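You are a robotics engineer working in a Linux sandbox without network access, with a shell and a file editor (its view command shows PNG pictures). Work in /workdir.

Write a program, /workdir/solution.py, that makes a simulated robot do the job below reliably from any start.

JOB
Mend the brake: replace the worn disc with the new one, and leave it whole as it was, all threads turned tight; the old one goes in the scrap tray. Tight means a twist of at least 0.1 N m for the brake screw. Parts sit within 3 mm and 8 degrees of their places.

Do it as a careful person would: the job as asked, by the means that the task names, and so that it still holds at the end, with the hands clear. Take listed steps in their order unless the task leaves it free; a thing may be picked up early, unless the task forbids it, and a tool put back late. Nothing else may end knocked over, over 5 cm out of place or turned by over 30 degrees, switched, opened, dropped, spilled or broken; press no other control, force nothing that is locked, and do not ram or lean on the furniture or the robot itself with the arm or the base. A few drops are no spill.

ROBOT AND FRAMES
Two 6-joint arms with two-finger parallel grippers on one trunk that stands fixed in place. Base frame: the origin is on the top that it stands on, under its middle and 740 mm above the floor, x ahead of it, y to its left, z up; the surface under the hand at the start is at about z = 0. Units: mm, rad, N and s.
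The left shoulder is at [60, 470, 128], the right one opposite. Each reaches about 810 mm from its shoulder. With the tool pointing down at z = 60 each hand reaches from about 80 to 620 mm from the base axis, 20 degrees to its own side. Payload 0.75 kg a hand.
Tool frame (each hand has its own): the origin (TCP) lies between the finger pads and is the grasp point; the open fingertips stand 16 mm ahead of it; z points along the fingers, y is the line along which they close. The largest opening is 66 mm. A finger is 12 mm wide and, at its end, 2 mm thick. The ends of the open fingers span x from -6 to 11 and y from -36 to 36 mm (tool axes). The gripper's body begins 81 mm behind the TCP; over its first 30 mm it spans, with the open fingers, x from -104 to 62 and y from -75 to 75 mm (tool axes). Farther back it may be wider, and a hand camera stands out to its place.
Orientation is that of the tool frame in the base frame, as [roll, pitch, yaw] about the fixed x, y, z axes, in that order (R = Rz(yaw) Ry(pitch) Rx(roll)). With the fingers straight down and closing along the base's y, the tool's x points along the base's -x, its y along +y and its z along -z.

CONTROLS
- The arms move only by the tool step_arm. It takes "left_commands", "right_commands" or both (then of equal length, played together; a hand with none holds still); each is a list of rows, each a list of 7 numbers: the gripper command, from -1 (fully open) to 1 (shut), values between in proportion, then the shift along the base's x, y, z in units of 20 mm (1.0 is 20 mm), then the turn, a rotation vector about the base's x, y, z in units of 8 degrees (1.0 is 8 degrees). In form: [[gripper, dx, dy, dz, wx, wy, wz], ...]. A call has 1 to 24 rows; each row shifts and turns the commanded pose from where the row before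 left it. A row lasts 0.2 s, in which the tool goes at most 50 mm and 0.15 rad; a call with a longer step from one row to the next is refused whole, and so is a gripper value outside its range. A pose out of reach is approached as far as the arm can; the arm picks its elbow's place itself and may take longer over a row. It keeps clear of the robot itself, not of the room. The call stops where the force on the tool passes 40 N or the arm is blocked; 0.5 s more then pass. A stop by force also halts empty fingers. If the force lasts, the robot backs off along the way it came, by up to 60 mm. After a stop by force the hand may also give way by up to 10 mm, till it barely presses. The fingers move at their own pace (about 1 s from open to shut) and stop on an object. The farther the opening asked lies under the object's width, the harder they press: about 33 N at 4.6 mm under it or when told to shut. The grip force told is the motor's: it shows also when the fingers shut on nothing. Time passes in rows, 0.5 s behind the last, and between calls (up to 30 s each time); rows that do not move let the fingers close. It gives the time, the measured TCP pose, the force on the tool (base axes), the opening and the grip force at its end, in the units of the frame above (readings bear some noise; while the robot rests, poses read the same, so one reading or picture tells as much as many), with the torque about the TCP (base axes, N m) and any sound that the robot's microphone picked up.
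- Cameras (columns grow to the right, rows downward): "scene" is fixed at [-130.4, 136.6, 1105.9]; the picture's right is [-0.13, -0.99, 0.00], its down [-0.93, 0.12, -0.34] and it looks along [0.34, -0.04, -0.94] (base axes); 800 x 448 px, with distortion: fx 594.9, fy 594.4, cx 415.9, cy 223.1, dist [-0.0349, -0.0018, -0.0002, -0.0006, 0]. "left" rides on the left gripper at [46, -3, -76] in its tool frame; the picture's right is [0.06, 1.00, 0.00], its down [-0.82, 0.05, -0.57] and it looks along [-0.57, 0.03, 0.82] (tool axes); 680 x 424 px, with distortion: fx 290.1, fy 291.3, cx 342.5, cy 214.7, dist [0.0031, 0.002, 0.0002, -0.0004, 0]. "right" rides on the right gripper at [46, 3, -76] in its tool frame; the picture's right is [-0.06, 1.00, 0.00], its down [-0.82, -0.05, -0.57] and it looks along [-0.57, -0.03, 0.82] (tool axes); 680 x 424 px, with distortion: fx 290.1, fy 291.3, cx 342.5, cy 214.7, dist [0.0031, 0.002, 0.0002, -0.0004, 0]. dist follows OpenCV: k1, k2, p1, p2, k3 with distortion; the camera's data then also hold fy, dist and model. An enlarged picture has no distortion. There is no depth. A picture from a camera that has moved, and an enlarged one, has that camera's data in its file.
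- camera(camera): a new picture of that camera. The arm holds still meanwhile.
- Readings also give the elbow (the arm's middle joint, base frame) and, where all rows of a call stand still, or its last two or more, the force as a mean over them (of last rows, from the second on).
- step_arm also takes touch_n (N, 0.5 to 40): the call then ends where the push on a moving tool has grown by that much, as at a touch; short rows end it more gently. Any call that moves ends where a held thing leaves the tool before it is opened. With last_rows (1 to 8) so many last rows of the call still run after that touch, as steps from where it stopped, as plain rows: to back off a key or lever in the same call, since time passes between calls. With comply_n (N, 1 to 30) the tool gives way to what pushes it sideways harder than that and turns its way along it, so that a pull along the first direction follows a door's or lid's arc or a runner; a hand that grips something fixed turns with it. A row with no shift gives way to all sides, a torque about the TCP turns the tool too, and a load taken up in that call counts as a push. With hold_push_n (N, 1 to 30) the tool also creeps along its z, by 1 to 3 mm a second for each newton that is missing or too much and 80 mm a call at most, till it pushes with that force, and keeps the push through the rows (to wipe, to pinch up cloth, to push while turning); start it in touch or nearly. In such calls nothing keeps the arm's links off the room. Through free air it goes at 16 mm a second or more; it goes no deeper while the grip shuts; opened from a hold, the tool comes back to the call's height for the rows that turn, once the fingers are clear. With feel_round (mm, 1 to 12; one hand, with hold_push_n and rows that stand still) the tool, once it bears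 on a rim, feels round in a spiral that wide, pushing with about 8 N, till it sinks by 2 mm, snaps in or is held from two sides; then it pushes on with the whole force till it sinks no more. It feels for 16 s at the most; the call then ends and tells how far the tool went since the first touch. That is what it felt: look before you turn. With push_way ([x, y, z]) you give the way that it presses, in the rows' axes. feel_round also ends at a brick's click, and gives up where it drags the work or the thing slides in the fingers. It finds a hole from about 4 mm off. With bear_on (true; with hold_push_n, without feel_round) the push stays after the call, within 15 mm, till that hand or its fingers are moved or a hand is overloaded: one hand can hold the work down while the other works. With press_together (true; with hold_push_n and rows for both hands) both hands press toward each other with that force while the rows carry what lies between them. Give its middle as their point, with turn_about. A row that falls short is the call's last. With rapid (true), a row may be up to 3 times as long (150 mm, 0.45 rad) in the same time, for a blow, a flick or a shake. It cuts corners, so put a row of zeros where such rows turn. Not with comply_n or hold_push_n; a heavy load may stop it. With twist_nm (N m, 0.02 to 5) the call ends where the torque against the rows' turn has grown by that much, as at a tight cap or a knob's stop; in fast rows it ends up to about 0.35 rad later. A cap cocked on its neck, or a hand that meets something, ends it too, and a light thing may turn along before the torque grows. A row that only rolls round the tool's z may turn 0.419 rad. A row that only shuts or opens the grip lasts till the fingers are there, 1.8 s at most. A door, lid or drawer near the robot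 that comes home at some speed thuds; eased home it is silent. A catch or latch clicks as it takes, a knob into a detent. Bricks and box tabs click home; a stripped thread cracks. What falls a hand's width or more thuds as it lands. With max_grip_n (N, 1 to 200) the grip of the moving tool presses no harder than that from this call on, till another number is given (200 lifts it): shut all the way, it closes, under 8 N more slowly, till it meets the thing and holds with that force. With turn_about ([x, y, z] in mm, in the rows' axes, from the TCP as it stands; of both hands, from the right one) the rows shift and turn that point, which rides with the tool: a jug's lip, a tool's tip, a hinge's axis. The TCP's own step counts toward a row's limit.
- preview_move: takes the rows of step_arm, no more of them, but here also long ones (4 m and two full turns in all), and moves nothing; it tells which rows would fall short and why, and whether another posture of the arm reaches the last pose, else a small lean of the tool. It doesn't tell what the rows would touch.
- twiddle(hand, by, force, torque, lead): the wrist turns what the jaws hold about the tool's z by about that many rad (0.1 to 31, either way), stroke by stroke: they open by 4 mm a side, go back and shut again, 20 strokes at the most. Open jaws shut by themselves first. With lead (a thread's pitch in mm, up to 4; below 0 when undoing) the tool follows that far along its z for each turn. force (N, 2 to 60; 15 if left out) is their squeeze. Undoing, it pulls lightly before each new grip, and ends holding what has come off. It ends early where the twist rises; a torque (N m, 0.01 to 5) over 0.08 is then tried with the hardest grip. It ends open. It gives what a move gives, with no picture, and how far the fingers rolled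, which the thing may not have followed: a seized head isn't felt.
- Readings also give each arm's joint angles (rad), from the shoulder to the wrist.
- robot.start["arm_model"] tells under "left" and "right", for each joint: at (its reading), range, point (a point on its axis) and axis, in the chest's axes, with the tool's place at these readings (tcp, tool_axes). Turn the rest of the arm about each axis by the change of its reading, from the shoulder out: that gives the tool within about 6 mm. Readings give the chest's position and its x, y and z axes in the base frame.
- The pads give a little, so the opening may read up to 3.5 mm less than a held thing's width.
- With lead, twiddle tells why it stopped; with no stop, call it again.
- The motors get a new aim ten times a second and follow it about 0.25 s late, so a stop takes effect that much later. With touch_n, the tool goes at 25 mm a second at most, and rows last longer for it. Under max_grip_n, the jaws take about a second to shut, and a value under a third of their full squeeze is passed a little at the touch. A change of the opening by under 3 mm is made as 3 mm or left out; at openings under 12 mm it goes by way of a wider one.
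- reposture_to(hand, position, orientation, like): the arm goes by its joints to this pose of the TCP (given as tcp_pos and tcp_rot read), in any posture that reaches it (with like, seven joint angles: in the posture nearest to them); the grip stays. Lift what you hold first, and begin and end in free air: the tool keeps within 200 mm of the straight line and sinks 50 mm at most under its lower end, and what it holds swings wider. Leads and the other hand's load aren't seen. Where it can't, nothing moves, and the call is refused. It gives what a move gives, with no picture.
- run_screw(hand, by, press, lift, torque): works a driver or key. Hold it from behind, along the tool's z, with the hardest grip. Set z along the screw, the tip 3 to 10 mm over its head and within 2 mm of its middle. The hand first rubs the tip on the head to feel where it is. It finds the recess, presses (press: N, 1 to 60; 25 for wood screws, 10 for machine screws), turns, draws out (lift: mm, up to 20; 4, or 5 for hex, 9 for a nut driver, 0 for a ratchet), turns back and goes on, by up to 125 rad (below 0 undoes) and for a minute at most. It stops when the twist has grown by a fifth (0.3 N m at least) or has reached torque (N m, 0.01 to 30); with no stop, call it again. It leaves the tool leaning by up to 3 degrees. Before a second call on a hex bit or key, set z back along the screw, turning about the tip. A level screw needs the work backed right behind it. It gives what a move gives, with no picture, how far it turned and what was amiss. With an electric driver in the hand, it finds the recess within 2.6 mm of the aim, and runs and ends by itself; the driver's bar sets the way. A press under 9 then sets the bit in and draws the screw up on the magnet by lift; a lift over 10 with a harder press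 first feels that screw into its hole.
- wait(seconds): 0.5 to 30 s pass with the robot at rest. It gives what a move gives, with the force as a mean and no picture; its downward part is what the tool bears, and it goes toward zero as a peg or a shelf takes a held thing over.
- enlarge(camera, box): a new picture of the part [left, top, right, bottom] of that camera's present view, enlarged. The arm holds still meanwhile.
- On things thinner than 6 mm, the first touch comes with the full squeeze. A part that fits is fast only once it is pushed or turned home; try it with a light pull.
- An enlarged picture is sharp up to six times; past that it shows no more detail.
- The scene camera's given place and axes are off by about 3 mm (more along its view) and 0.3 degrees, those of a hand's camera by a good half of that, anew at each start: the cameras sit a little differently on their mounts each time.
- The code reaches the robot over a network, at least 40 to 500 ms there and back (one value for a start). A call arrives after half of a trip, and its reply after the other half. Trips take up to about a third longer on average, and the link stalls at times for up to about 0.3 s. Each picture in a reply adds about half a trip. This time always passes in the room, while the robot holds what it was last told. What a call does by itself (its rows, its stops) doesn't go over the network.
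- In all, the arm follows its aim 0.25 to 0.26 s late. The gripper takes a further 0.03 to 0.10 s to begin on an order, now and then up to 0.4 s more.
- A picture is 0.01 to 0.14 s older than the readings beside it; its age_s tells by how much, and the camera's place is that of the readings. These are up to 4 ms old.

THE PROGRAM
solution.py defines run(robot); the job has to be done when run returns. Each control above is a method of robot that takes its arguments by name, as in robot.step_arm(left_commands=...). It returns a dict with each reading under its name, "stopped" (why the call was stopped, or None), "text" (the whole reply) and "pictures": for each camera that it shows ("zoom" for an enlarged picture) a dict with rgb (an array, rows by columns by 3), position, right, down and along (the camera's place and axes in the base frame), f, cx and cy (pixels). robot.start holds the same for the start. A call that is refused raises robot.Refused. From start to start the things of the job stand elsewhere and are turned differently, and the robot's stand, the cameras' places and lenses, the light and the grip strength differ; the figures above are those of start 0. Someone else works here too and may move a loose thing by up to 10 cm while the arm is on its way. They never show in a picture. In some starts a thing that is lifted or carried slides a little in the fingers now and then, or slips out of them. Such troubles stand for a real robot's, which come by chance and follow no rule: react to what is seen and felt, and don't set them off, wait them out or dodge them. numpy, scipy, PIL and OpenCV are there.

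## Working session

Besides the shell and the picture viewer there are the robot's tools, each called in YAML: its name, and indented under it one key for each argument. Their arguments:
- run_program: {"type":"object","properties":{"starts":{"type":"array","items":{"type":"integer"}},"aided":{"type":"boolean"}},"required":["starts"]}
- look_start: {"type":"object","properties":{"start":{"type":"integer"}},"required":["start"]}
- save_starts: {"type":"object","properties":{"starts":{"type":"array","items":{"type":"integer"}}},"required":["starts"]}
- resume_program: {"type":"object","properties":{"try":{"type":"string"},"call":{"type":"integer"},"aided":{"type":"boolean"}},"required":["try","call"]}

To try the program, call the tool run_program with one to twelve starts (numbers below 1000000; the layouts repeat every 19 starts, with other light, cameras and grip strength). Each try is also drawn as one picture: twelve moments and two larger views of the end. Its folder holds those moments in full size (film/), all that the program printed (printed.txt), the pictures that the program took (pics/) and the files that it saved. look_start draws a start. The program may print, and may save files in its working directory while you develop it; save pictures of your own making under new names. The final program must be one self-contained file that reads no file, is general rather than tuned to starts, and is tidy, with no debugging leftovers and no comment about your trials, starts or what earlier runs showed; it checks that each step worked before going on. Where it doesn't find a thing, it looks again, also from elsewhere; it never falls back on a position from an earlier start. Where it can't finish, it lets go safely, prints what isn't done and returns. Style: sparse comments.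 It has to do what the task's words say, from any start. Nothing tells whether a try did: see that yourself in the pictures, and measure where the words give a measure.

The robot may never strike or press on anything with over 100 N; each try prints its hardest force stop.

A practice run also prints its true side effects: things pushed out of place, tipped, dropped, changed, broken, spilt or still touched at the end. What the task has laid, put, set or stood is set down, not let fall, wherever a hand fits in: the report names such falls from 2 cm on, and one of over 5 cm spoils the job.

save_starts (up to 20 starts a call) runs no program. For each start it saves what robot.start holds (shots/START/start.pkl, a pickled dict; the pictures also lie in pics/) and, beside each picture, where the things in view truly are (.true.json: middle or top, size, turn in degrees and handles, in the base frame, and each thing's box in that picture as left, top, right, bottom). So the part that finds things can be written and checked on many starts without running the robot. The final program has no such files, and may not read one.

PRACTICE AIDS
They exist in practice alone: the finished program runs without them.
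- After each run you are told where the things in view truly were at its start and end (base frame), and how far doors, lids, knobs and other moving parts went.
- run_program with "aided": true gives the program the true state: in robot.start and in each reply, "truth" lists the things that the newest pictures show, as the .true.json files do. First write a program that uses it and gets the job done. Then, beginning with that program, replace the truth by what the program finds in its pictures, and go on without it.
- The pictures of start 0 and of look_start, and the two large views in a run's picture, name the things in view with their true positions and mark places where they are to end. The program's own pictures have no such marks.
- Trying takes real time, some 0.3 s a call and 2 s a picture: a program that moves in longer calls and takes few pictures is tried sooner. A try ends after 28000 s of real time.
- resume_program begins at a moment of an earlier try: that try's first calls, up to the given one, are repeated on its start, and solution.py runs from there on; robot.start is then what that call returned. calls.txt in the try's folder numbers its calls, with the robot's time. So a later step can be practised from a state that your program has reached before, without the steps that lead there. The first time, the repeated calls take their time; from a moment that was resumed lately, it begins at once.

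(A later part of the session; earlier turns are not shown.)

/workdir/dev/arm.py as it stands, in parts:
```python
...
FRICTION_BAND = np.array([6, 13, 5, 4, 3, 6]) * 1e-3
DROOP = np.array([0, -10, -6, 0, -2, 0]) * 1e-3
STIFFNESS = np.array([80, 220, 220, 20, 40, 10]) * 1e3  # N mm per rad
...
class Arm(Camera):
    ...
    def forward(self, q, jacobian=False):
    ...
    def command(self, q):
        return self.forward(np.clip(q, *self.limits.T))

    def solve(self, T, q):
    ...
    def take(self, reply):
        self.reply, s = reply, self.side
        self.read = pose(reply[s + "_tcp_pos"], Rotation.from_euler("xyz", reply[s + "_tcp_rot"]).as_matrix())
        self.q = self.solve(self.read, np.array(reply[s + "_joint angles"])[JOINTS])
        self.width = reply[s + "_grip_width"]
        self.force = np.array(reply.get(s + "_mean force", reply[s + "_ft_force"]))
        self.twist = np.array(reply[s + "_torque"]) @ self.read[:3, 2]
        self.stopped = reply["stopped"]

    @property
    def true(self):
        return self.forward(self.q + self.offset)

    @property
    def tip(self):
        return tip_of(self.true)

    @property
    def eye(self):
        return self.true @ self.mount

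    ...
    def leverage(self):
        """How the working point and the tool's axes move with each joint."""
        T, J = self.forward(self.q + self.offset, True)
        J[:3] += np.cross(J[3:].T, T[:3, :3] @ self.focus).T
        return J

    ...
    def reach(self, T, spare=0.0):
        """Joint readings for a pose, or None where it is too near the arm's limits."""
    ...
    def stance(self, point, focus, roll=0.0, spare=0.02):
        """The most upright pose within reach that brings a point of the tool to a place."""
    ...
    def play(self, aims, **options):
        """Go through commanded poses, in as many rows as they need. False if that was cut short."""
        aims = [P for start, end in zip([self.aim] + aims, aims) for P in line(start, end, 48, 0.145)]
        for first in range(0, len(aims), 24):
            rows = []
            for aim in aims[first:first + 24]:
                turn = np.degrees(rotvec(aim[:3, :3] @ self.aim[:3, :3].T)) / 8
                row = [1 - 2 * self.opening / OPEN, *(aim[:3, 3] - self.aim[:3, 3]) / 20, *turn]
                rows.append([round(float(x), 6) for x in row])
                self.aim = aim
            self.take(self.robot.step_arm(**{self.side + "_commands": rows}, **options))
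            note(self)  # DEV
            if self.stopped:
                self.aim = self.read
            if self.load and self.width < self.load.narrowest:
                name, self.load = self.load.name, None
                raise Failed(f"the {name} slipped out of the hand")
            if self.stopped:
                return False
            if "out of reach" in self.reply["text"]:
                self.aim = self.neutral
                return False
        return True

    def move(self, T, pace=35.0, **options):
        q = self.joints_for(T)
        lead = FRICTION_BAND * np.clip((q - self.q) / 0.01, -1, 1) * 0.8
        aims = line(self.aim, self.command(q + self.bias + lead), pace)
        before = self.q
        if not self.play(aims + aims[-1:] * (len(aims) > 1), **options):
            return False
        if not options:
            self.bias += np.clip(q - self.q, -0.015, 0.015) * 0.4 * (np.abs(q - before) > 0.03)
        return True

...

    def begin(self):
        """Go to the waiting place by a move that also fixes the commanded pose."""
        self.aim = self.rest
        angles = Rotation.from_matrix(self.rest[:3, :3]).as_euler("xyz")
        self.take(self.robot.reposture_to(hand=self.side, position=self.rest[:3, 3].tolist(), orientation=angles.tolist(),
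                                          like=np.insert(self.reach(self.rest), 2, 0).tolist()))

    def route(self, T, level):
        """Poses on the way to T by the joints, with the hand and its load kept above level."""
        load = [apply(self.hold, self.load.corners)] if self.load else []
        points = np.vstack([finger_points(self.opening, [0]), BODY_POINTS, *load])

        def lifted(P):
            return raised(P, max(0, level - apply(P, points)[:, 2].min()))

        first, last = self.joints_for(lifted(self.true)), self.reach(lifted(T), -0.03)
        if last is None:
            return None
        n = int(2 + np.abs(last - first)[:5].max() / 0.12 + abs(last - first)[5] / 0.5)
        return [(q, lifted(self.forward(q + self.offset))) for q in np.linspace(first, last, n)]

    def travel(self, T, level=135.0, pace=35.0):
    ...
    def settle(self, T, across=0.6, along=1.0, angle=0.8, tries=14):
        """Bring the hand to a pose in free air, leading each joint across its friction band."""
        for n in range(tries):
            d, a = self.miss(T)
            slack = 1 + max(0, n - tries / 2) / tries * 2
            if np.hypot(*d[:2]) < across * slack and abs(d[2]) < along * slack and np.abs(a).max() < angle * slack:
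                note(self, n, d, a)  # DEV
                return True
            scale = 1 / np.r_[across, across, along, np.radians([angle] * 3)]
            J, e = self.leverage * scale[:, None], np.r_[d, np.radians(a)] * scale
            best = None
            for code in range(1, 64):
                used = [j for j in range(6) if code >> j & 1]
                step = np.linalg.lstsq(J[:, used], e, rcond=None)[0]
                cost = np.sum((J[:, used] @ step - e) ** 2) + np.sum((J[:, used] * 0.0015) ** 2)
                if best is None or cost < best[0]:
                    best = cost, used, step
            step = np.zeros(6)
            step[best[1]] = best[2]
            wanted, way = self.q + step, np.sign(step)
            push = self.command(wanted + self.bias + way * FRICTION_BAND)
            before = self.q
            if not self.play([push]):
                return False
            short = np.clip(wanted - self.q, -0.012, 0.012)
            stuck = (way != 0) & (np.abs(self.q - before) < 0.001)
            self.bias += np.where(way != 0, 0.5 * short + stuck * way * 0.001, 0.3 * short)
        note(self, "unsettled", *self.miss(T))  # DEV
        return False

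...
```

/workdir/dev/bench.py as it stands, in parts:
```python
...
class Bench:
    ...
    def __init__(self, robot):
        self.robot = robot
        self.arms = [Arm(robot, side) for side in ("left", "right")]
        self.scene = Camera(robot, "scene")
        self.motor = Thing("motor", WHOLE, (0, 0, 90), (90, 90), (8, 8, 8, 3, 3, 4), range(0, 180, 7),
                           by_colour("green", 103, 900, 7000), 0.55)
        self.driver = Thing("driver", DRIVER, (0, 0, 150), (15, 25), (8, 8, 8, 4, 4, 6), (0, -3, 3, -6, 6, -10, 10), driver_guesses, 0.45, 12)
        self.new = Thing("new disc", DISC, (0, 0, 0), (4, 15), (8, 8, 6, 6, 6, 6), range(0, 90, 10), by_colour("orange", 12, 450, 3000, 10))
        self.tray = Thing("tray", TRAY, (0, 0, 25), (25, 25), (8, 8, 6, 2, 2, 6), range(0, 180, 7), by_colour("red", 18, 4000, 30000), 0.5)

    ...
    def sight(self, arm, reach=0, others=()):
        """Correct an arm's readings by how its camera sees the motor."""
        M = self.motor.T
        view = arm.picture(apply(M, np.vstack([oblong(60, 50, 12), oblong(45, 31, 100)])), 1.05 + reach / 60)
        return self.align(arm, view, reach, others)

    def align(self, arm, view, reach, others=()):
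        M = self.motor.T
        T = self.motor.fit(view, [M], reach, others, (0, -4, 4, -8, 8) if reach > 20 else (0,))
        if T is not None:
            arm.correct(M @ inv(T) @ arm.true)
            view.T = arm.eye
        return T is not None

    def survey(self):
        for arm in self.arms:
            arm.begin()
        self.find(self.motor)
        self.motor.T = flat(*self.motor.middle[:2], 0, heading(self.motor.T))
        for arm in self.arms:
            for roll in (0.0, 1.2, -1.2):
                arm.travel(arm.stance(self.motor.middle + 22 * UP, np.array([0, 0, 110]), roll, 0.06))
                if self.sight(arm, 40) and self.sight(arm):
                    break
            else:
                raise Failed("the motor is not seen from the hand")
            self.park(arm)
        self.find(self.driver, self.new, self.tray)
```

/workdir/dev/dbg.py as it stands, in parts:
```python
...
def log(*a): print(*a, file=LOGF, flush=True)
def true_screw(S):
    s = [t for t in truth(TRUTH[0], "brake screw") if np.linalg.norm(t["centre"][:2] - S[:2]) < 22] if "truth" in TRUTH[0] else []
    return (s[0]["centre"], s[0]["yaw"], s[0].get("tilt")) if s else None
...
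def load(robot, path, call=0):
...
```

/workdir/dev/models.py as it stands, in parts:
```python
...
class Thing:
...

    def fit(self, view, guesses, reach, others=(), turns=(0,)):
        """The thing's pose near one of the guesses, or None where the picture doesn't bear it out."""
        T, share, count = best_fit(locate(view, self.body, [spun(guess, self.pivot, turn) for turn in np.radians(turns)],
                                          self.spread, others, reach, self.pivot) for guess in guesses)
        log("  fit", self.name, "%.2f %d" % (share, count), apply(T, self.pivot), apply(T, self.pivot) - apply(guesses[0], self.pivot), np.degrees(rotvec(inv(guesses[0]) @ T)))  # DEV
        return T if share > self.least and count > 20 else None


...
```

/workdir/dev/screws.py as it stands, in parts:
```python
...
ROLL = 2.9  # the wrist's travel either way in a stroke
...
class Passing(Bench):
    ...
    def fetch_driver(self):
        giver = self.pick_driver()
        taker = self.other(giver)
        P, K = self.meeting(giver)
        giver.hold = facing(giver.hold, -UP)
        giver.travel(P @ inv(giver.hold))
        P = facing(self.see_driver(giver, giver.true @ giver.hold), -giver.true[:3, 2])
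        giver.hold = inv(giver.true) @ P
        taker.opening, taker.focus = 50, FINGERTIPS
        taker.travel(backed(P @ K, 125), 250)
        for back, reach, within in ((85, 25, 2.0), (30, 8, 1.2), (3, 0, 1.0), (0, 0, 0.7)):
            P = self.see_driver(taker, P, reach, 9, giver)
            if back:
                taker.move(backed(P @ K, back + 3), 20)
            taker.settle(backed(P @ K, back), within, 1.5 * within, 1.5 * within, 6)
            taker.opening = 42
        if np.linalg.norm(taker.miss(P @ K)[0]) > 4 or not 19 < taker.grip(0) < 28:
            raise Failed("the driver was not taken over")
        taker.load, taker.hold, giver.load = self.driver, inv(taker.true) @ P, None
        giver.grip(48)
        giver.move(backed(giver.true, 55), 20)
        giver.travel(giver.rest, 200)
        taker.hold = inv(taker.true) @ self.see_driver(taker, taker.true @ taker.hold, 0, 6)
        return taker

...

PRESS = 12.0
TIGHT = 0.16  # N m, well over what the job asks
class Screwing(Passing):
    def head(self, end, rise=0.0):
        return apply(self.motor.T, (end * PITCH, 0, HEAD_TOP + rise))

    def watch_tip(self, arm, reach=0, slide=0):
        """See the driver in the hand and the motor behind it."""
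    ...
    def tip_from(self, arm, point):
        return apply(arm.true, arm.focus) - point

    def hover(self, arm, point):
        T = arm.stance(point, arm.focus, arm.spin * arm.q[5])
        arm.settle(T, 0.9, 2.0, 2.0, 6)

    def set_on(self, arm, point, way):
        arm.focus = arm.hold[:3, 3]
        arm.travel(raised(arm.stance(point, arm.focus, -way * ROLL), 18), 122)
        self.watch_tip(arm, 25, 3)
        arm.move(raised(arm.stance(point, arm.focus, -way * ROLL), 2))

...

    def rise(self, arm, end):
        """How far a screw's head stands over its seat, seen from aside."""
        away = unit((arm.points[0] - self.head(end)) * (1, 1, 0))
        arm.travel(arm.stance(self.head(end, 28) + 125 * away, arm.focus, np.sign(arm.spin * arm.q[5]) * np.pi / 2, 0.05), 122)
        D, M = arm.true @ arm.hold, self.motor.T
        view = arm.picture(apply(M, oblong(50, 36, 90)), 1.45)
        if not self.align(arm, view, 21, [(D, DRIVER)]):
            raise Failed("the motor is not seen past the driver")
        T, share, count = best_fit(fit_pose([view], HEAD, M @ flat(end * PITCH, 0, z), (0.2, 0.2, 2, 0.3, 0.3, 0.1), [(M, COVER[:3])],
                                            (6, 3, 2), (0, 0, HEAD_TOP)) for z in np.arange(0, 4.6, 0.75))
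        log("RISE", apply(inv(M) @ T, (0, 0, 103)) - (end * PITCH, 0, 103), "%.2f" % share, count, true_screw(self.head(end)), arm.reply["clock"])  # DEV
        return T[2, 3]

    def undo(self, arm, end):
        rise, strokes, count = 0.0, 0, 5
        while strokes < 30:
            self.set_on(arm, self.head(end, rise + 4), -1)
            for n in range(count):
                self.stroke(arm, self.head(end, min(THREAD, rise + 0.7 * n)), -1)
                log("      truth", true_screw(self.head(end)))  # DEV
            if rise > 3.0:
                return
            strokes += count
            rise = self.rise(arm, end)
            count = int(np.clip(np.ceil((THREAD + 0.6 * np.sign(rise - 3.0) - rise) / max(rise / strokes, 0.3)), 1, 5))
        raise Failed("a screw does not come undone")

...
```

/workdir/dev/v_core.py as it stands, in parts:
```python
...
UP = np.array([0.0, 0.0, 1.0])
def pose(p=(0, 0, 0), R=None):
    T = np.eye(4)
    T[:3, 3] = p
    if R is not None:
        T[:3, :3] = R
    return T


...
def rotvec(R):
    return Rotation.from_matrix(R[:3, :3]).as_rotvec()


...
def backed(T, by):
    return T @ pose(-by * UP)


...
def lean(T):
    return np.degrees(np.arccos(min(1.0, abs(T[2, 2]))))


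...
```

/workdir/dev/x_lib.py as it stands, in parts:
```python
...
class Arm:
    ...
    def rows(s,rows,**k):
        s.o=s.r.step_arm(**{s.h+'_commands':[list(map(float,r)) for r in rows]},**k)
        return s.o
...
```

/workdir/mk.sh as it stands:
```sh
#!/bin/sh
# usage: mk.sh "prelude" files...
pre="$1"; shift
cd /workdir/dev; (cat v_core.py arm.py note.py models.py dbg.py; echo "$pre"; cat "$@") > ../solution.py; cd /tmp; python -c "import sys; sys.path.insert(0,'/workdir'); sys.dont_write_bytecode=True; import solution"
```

```bash
cd /workdir/dev; python - <<'E'
s=open('arm.py').read()
s=s.replace('''                self.aim = self.neutral
                return False
        return True
''','''                self.reposture(self.q + self.bias)
                return False
        return True
''')
old=s[s.index("    def begin(self)"):s.index("    def route(")]
new='''    def reposture(self, q):
        """Go by the joints. This also fixes the commanded pose where it is not known."""
        q = np.clip(q, *(self.limits + (0.02, -0.02)).T)
        self.aim = self.forward(q)
        angles = Rotation.from_matrix(self.aim[:3, :3]).as_euler("xyz")
        self.take(self.robot.reposture_to(hand=self.side, position=self.aim[:3, 3].tolist(), orientation=angles.tolist(),
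                                          like=np.insert(q, 2, 0).tolist()))

'''
s=s.replace(old,new)
old=s[s.index("    @property\n    def neutral"):s.index("    @property\n    def leverage")]
s=s.replace(old,"")
s=s.replace('''            self.bias += np.clip(q - self.q, -0.015, 0.015) * 0.4 * (np.abs(q - before) > 0.03)
''','''            self.learn(np.clip(q - self.q, -0.015, 0.015) * 0.4 * (np.abs(q - before) > 0.03))
''')
s=s.replace('''            self.bias += np.where(way != 0, 0.5 * short + stuck * way * 0.001, 0.3 * short)
''','''            self.learn(np.where(way != 0, 0.5 * short + stuck * way * 0.001, 0.3 * short))
''')
s=s.replace('''            if not self.play([push]):
                return False
''','''            if not self.play([push]) or np.linalg.norm(self.force) > 22:
                return False
''')
s=s.replace('''    def move(self, T''','''    def learn(self, change):
        self.bias = DROOP + np.clip(self.bias + change - DROOP, -0.025, 0.025)

    def move(self, T''')
open('arm.py','w').write(s)

s=open('models.py').read()
s=s.replace("def fit(self, view, guesses, reach, others=(), turns=(0,)):","def fit(self, view, guesses, reach, others=(), turns=(0,), doubt=1.0):").replace("self.spread, others, reach, self.pivot) for guess","np.multiply(self.spread, doubt), others, reach, self.pivot) for guess")
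open('models.py','w').write(s)
s=open('bench.py').read()
s=s.replace("arm.begin()","arm.reposture(arm.reach(arm.rest))").replace('900, 7000), 0.55)','900, 7000), 0.65)')
s=s.replace("(0, -4, 4, -8, 8) if reach > 20 else (0,))","(0, -4, 4, -8, 8) if reach > 20 else (0,), 1.0 if reach > 5 else 0.2)")
s=s.replace("if self.sight(arm, 40) and self.sight(arm):","if self.sight(arm, 40):")
open('bench.py','w').write(s)

s=open('screws.py').read()
s=s.replace("taker.travel(backed(P @ K, 125), 250)","taker.travel(P @ K @ pose((25, 0, -130)), 250)")
old=s[s.index("    def hover(self"):s.index("    def rise(self")]
new='''    def set_on(self, arm, head, way):
        arm.focus = arm.hold[:3, 3]
        arm.travel(arm.stance(head + 26 * UP, arm.focus, -way * ROLL), 122)
        self.watch_tip(arm, 25, 3)
        arm.move(arm.stance(head + 10 * UP, arm.focus, -way * ROLL))

    def stroke(self, arm, head, way, **options):
        """Lower the bit by the shoulder alone, bring the wrist's axis over it, press, turn, draw out and turn back.

        True if the screw held against the turn with the bit in its head."""
        self.watch_tip(arm, 4)
        height = np.clip(self.tip_from(arm, head)[2], 5, 8)
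        arm.settle(arm.stance(head + height * UP, arm.focus, arm.spin * arm.q[5]), 0.9, 2.5, 2.0, 6)
        log("hover tip", self.tip_from(arm, head), "lean %.1f" % lean(arm.true), arm.reply["clock"], arm.bias * 1000)  # DEV
        J, free, height = arm.leverage[:3], arm.q + arm.bias, self.tip_from(arm, head)[2]
        lift, push = np.eye(6)[1] / J[2, 1], J.T @ arm.true[:3, 2] / STIFFNESS
        shift = np.r_[np.linalg.solve(J[:, :3], arm.true[:3, :2] @ arm.focus[:2]), 0, 0, 0]
        touch = free - np.sign(lift) * FRICTION_BAND - (height + 2) * lift + 3 * push
        arm.play([arm.command(q) for q in ((free + touch) / 2, touch, touch)])
        log("   touch", self.tip_from(arm, head), arm.force)  # DEV
        firm = touch + np.where(lift, PRESS - np.clip(arm.force[2], 2, 20), PRESS - 5) * push
        firm += shift + FRICTION_BAND * np.clip(shift / 0.004, -1, 1) * (lift == 0)
        last = way * arm.spin * ROLL
        rolls = np.interp(np.arange(1, 18), (0, 7, 17), (arm.q[5], -0.37 * last, last))
        arm.play([arm.command(q) for q in [firm] * 2 + [np.r_[firm[:5], r] for r in rolls]], **options)
        held = "torque" in (arm.stopped or "")
        log("TURNED tip", self.tip_from(arm, head), "F", arm.force, "tw %.2f" % arm.twist, "q6 %.2f" % arm.q[5], "w", arm.width, held, arm.reply["clock"])  # DEV
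        if held:
            self.watch_tip(arm)
            held = np.hypot(*self.tip_from(arm, head)[:2]) < 2.5
            log("   seen", self.tip_from(arm, head), held, true_screw(head))  # DEV
        clear = max(2.5, self.tip_from(arm, head)[2] + 4.5)
        up = np.r_[free[:5], arm.q[5] - 0.06 * np.sign(last)] + np.sign(lift) * FRICTION_BAND + (clear + 2 - height) * lift
        for _ in range(4):
            arm.play([arm.command(up)] * 2)
            if self.tip_from(arm, head)[2] > clear:
                break
            up += 3 * lift
        log("   up", self.tip_from(arm, head), _)  # DEV
        arm.play([arm.command(np.r_[up[:5], r]) for r in np.linspace(up[5], -last, 2 + int(abs(up[5] + last) / 0.41))[1:]])
        return held

'''
s=s.replace(old,new).replace("PRESS = 12.0","PRESS = 15.0").replace("self.head(end, rise + 4)","self.head(end, rise)")
open('screws.py','w').write(s)
E
cat > x21.py <<'E'


class Job(Screwing):
    pass


def limit(arm, q):
    lo, hi = 1.28, 1.36
    for _ in range(6):
        mid = (lo + hi) / 2
        T = arm.forward(np.r_[mid, q[1:]]); rows = []; aim = arm.aim
        for P in (arm.forward(np.r_[1.2, arm.q[1:]]), arm.forward(np.r_[1.2, q[1:5], (q[5] + arm.q[5]) / 2]), arm.forward(np.r_[1.2, q[1:]]), T):
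            rows.append([float(x) for x in (1, *(P[:3, 3] - aim[:3, 3]) / 20, *np.degrees(rotvec(P[:3, :3] @ aim[:3, :3].T)) / 8)]); aim = P
        text = arm.robot.preview_move(**{arm.side + "_commands": rows})["text"]
        if "body" in text or "short" in text: hi = mid
        else: lo = mid
    return round(lo, 4)


def run(robot):
    job = load(robot, "046_start18/seated", 106)
    arm = job.arms[1]
    print(arm.q, arm.reply["right_joint angles"], arm.read[:3, 3])
    for d5 in (0, 0.15):
        print([limit(arm, np.r_[arm.q[:3], arm.q[3] - d5, arm.q[4], r]) for r in (2.9, 2.2, 1.5, 0.7, 0, -0.7, -1.5, -2.2, -2.9)])
E
cd ..; ./mk.sh "" bench.py screws.py x21.py
```

```text
(no output)
```

resume_program:
  try: "046_start18"
  call: 106
  aided: true

```text
start 18: the program ran to its end; ended at 163 s after 108 calls; force stops 0; side effects: br driver is still touched; picture: runs/050_start18/film.png
truly, at the start (base frame, mm): joint motor middle [112.0, 29.0, 52.0], turned -92.0 degrees; new disc middle [265.0, 15.0, 4.0], turned -145.0 degrees; pressure plate middle [112.0, 29.0, 88.0], turned -92.0 degrees; green magnet housing middle [112.0, 29.0, 102.0], turned -92.0 degrees; brake screw middle [113.0, 63.0, 96.0], turned -92.0 degrees; brake screw middle [111.0, -5.0, 96.0], turned -92.0 degrees; worn disc middle [112.0, 29.0, 80.0], turned -92.0 degrees; scrap tray top [120.0, -241.0, 4.0], turned -92.0 degrees; brake leaflet middle [450.0, -12.0, 133.0], turned -101.0 degrees; cross screwdriver middle [213.0, 262.0, 24.0], turned -81.0 degrees; scrap tray middle [120.0, -241.0, 15.0], turned -92.0 degrees; repair board middle [134.0, 250.0, 9.0], turned -81.0 degrees
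truly, at the end (base frame, mm): joint motor middle [112.0, 29.0, 52.0], turned -92.0 degrees; new disc middle [265.0, 15.0, 4.0], turned -145.0 degrees; pressure plate middle [112.0, 29.0, 88.0], turned -92.0 degrees; green magnet housing middle [112.0, 29.0, 102.0], turned -92.0 degrees; brake screw middle [113.0, 63.0, 96.0], turned -91.0 degrees; brake screw middle [111.0, -5.0, 96.0], turned -92.0 degrees; worn disc middle [112.0, 29.0, 80.0], turned -92.0 degrees; scrap tray top [120.0, -241.0, 4.0], turned -92.0 degrees; cross screwdriver middle [131.0, 39.0, 212.0], turned 139.0 degrees; repair board middle [134.0, 250.0, 9.0], turned -81.0 degrees; brake leaflet middle [450.0, -12.0, 133.0], turned -101.0 degrees; scrap tray middle [120.0, -241.0, 15.0], turned -92.0 degrees
[1.32 0.47 0.91 0.23 1.62 2.91] [1.321, 0.469, 0.0, 0.902, 0.229, 1.628, 2.908] [142.5  35.1 234.8]
[1.3488, 1.3488, 1.3513, 1.35, 1.3438, 1.3438, 1.3413, 1.34, 1.3463]
[1.3475, 1.3488, 1.3513, 1.35, 1.3438, 1.3438, 1.3425, 1.3425, 1.3463]
```

```bash
cd /workdir && ls dev runs | head -120 && cat mk.sh && wc -l dev/*.py
```

```text
dev:
X9.npy
arm.py
bench.py
dbg.py
dv.py
job0.py
lay.py
layouts.pkl
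models.py
mont.py
note.py
old
screw.py
screws.py
t1.py
t10.py
t11.py
t12.py
t13.py
t14.py
t15.py
t16.py
t17.py
t18.py
t19.py
t2.py
t20.py
t21.py
t22.py
t23.py
t24.py
t25.py
t26.py
t27.py
t28.py
t3.py
t4.py
t5.py
t6.py
t7.py
t8.py
t9.py
v_core.py
x1.py
x10.py
x11.py
x12.py
x13.py
x14.py
x15.py
x16.py
x16a.py
x17.py
x17a.py
x18.py
x19.py
x2.py
x20.py
x21.py
x22.py
x23.py
x3.py
x4.py
x5.py
x6.py
x7.py
x8.py
x9.py
x_lib.py

runs:
002_start1
003_start9
004_start9
005_start9
006_start3
006_start9
007_start9
008_start9
009_start9
010_start1
010_start2
010_start4
010_start6
010_start7
010_start9
012_start9
013_start9
014_start9
015_start9
016_start0
016_start4
017_start1
018_start1
019_start1
020_start1
021_start1
022_start1
023_start1
024_start18
025_start100
025_start1001
025_start19
025_start20
025_start21
025_start22
025_start5002
025_start777
026_start1
026_start20
027_start1
028_start1
029_start1
030_start9
031_start1
031_start9
032_start9
033_start9
034_start9
#!/bin/sh
# usage: mk.sh "prelude" files...
pre="$1"; shift
cd /workdir/dev; (cat v_core.py arm.py note.py models.py dbg.py; echo "$pre"; cat "$@") > ../solution.py; cd /tmp; python -c "import sys; sys.path.insert(0,'/workdir'); sys.dont_write_bytecode=True; import solution"
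   308 dev/arm.py
    92 dev/bench.py
    38 dev/dbg.py
    81 dev/dv.py
    97 dev/job0.py
    10 dev/lay.py
    96 dev/models.py
    13 dev/mont.py
    17 dev/note.py
    65 dev/screw.py
   256 dev/screws.py
     9 dev/t1.py
    13 dev/t10.py
    38 dev/t11.py
     9 dev/t12.py
    15 dev/t13.py
    22 dev/t14.py
    13 dev/t15.py
    12 dev/t16.py
    27 dev/t17.py
    20 dev/t18.py
     9 dev/t19.py
    33 dev/t2.py
    34 dev/t20.py
    11 dev/t21.py
    25 dev/t22.py
    15 dev/t23.py
    14 dev/t24.py
    20 dev/t25.py
     8 dev/t26.py
    40 dev/t27.py
    11 dev/t28.py
    10 dev/t3.py
    14 dev/t4.py
    30 dev/t5.py
    36 dev/t6.py
    17 dev/t7.py
    13 dev/t8.py
     8 dev/t9.py
   413 dev/v_core.py
    30 dev/x1.py
    13 dev/x10.py
    33 dev/x11.py
    21 dev/x12.py
    29 dev/x13.py
    21 dev/x14.py
    17 dev/x15.py
    67 dev/x16.py
    34 dev/x16a.py
    37 dev/x17.py
    22 dev/x17a.py
    27 dev/x18.py
    66 dev/x19.py
    36 dev/x2.py
    16 dev/x20.py
    25 dev/x21.py
    42 dev/x22.py
    17 dev/x23.py
    33 dev/x3.py
    26 dev/x4.py
    25 dev/x5.py
    51 dev/x6.py
    28 dev/x7.py
    28 dev/x8.py
    21 dev/x9.py
    46 dev/x_lib.py
  2823 total
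```

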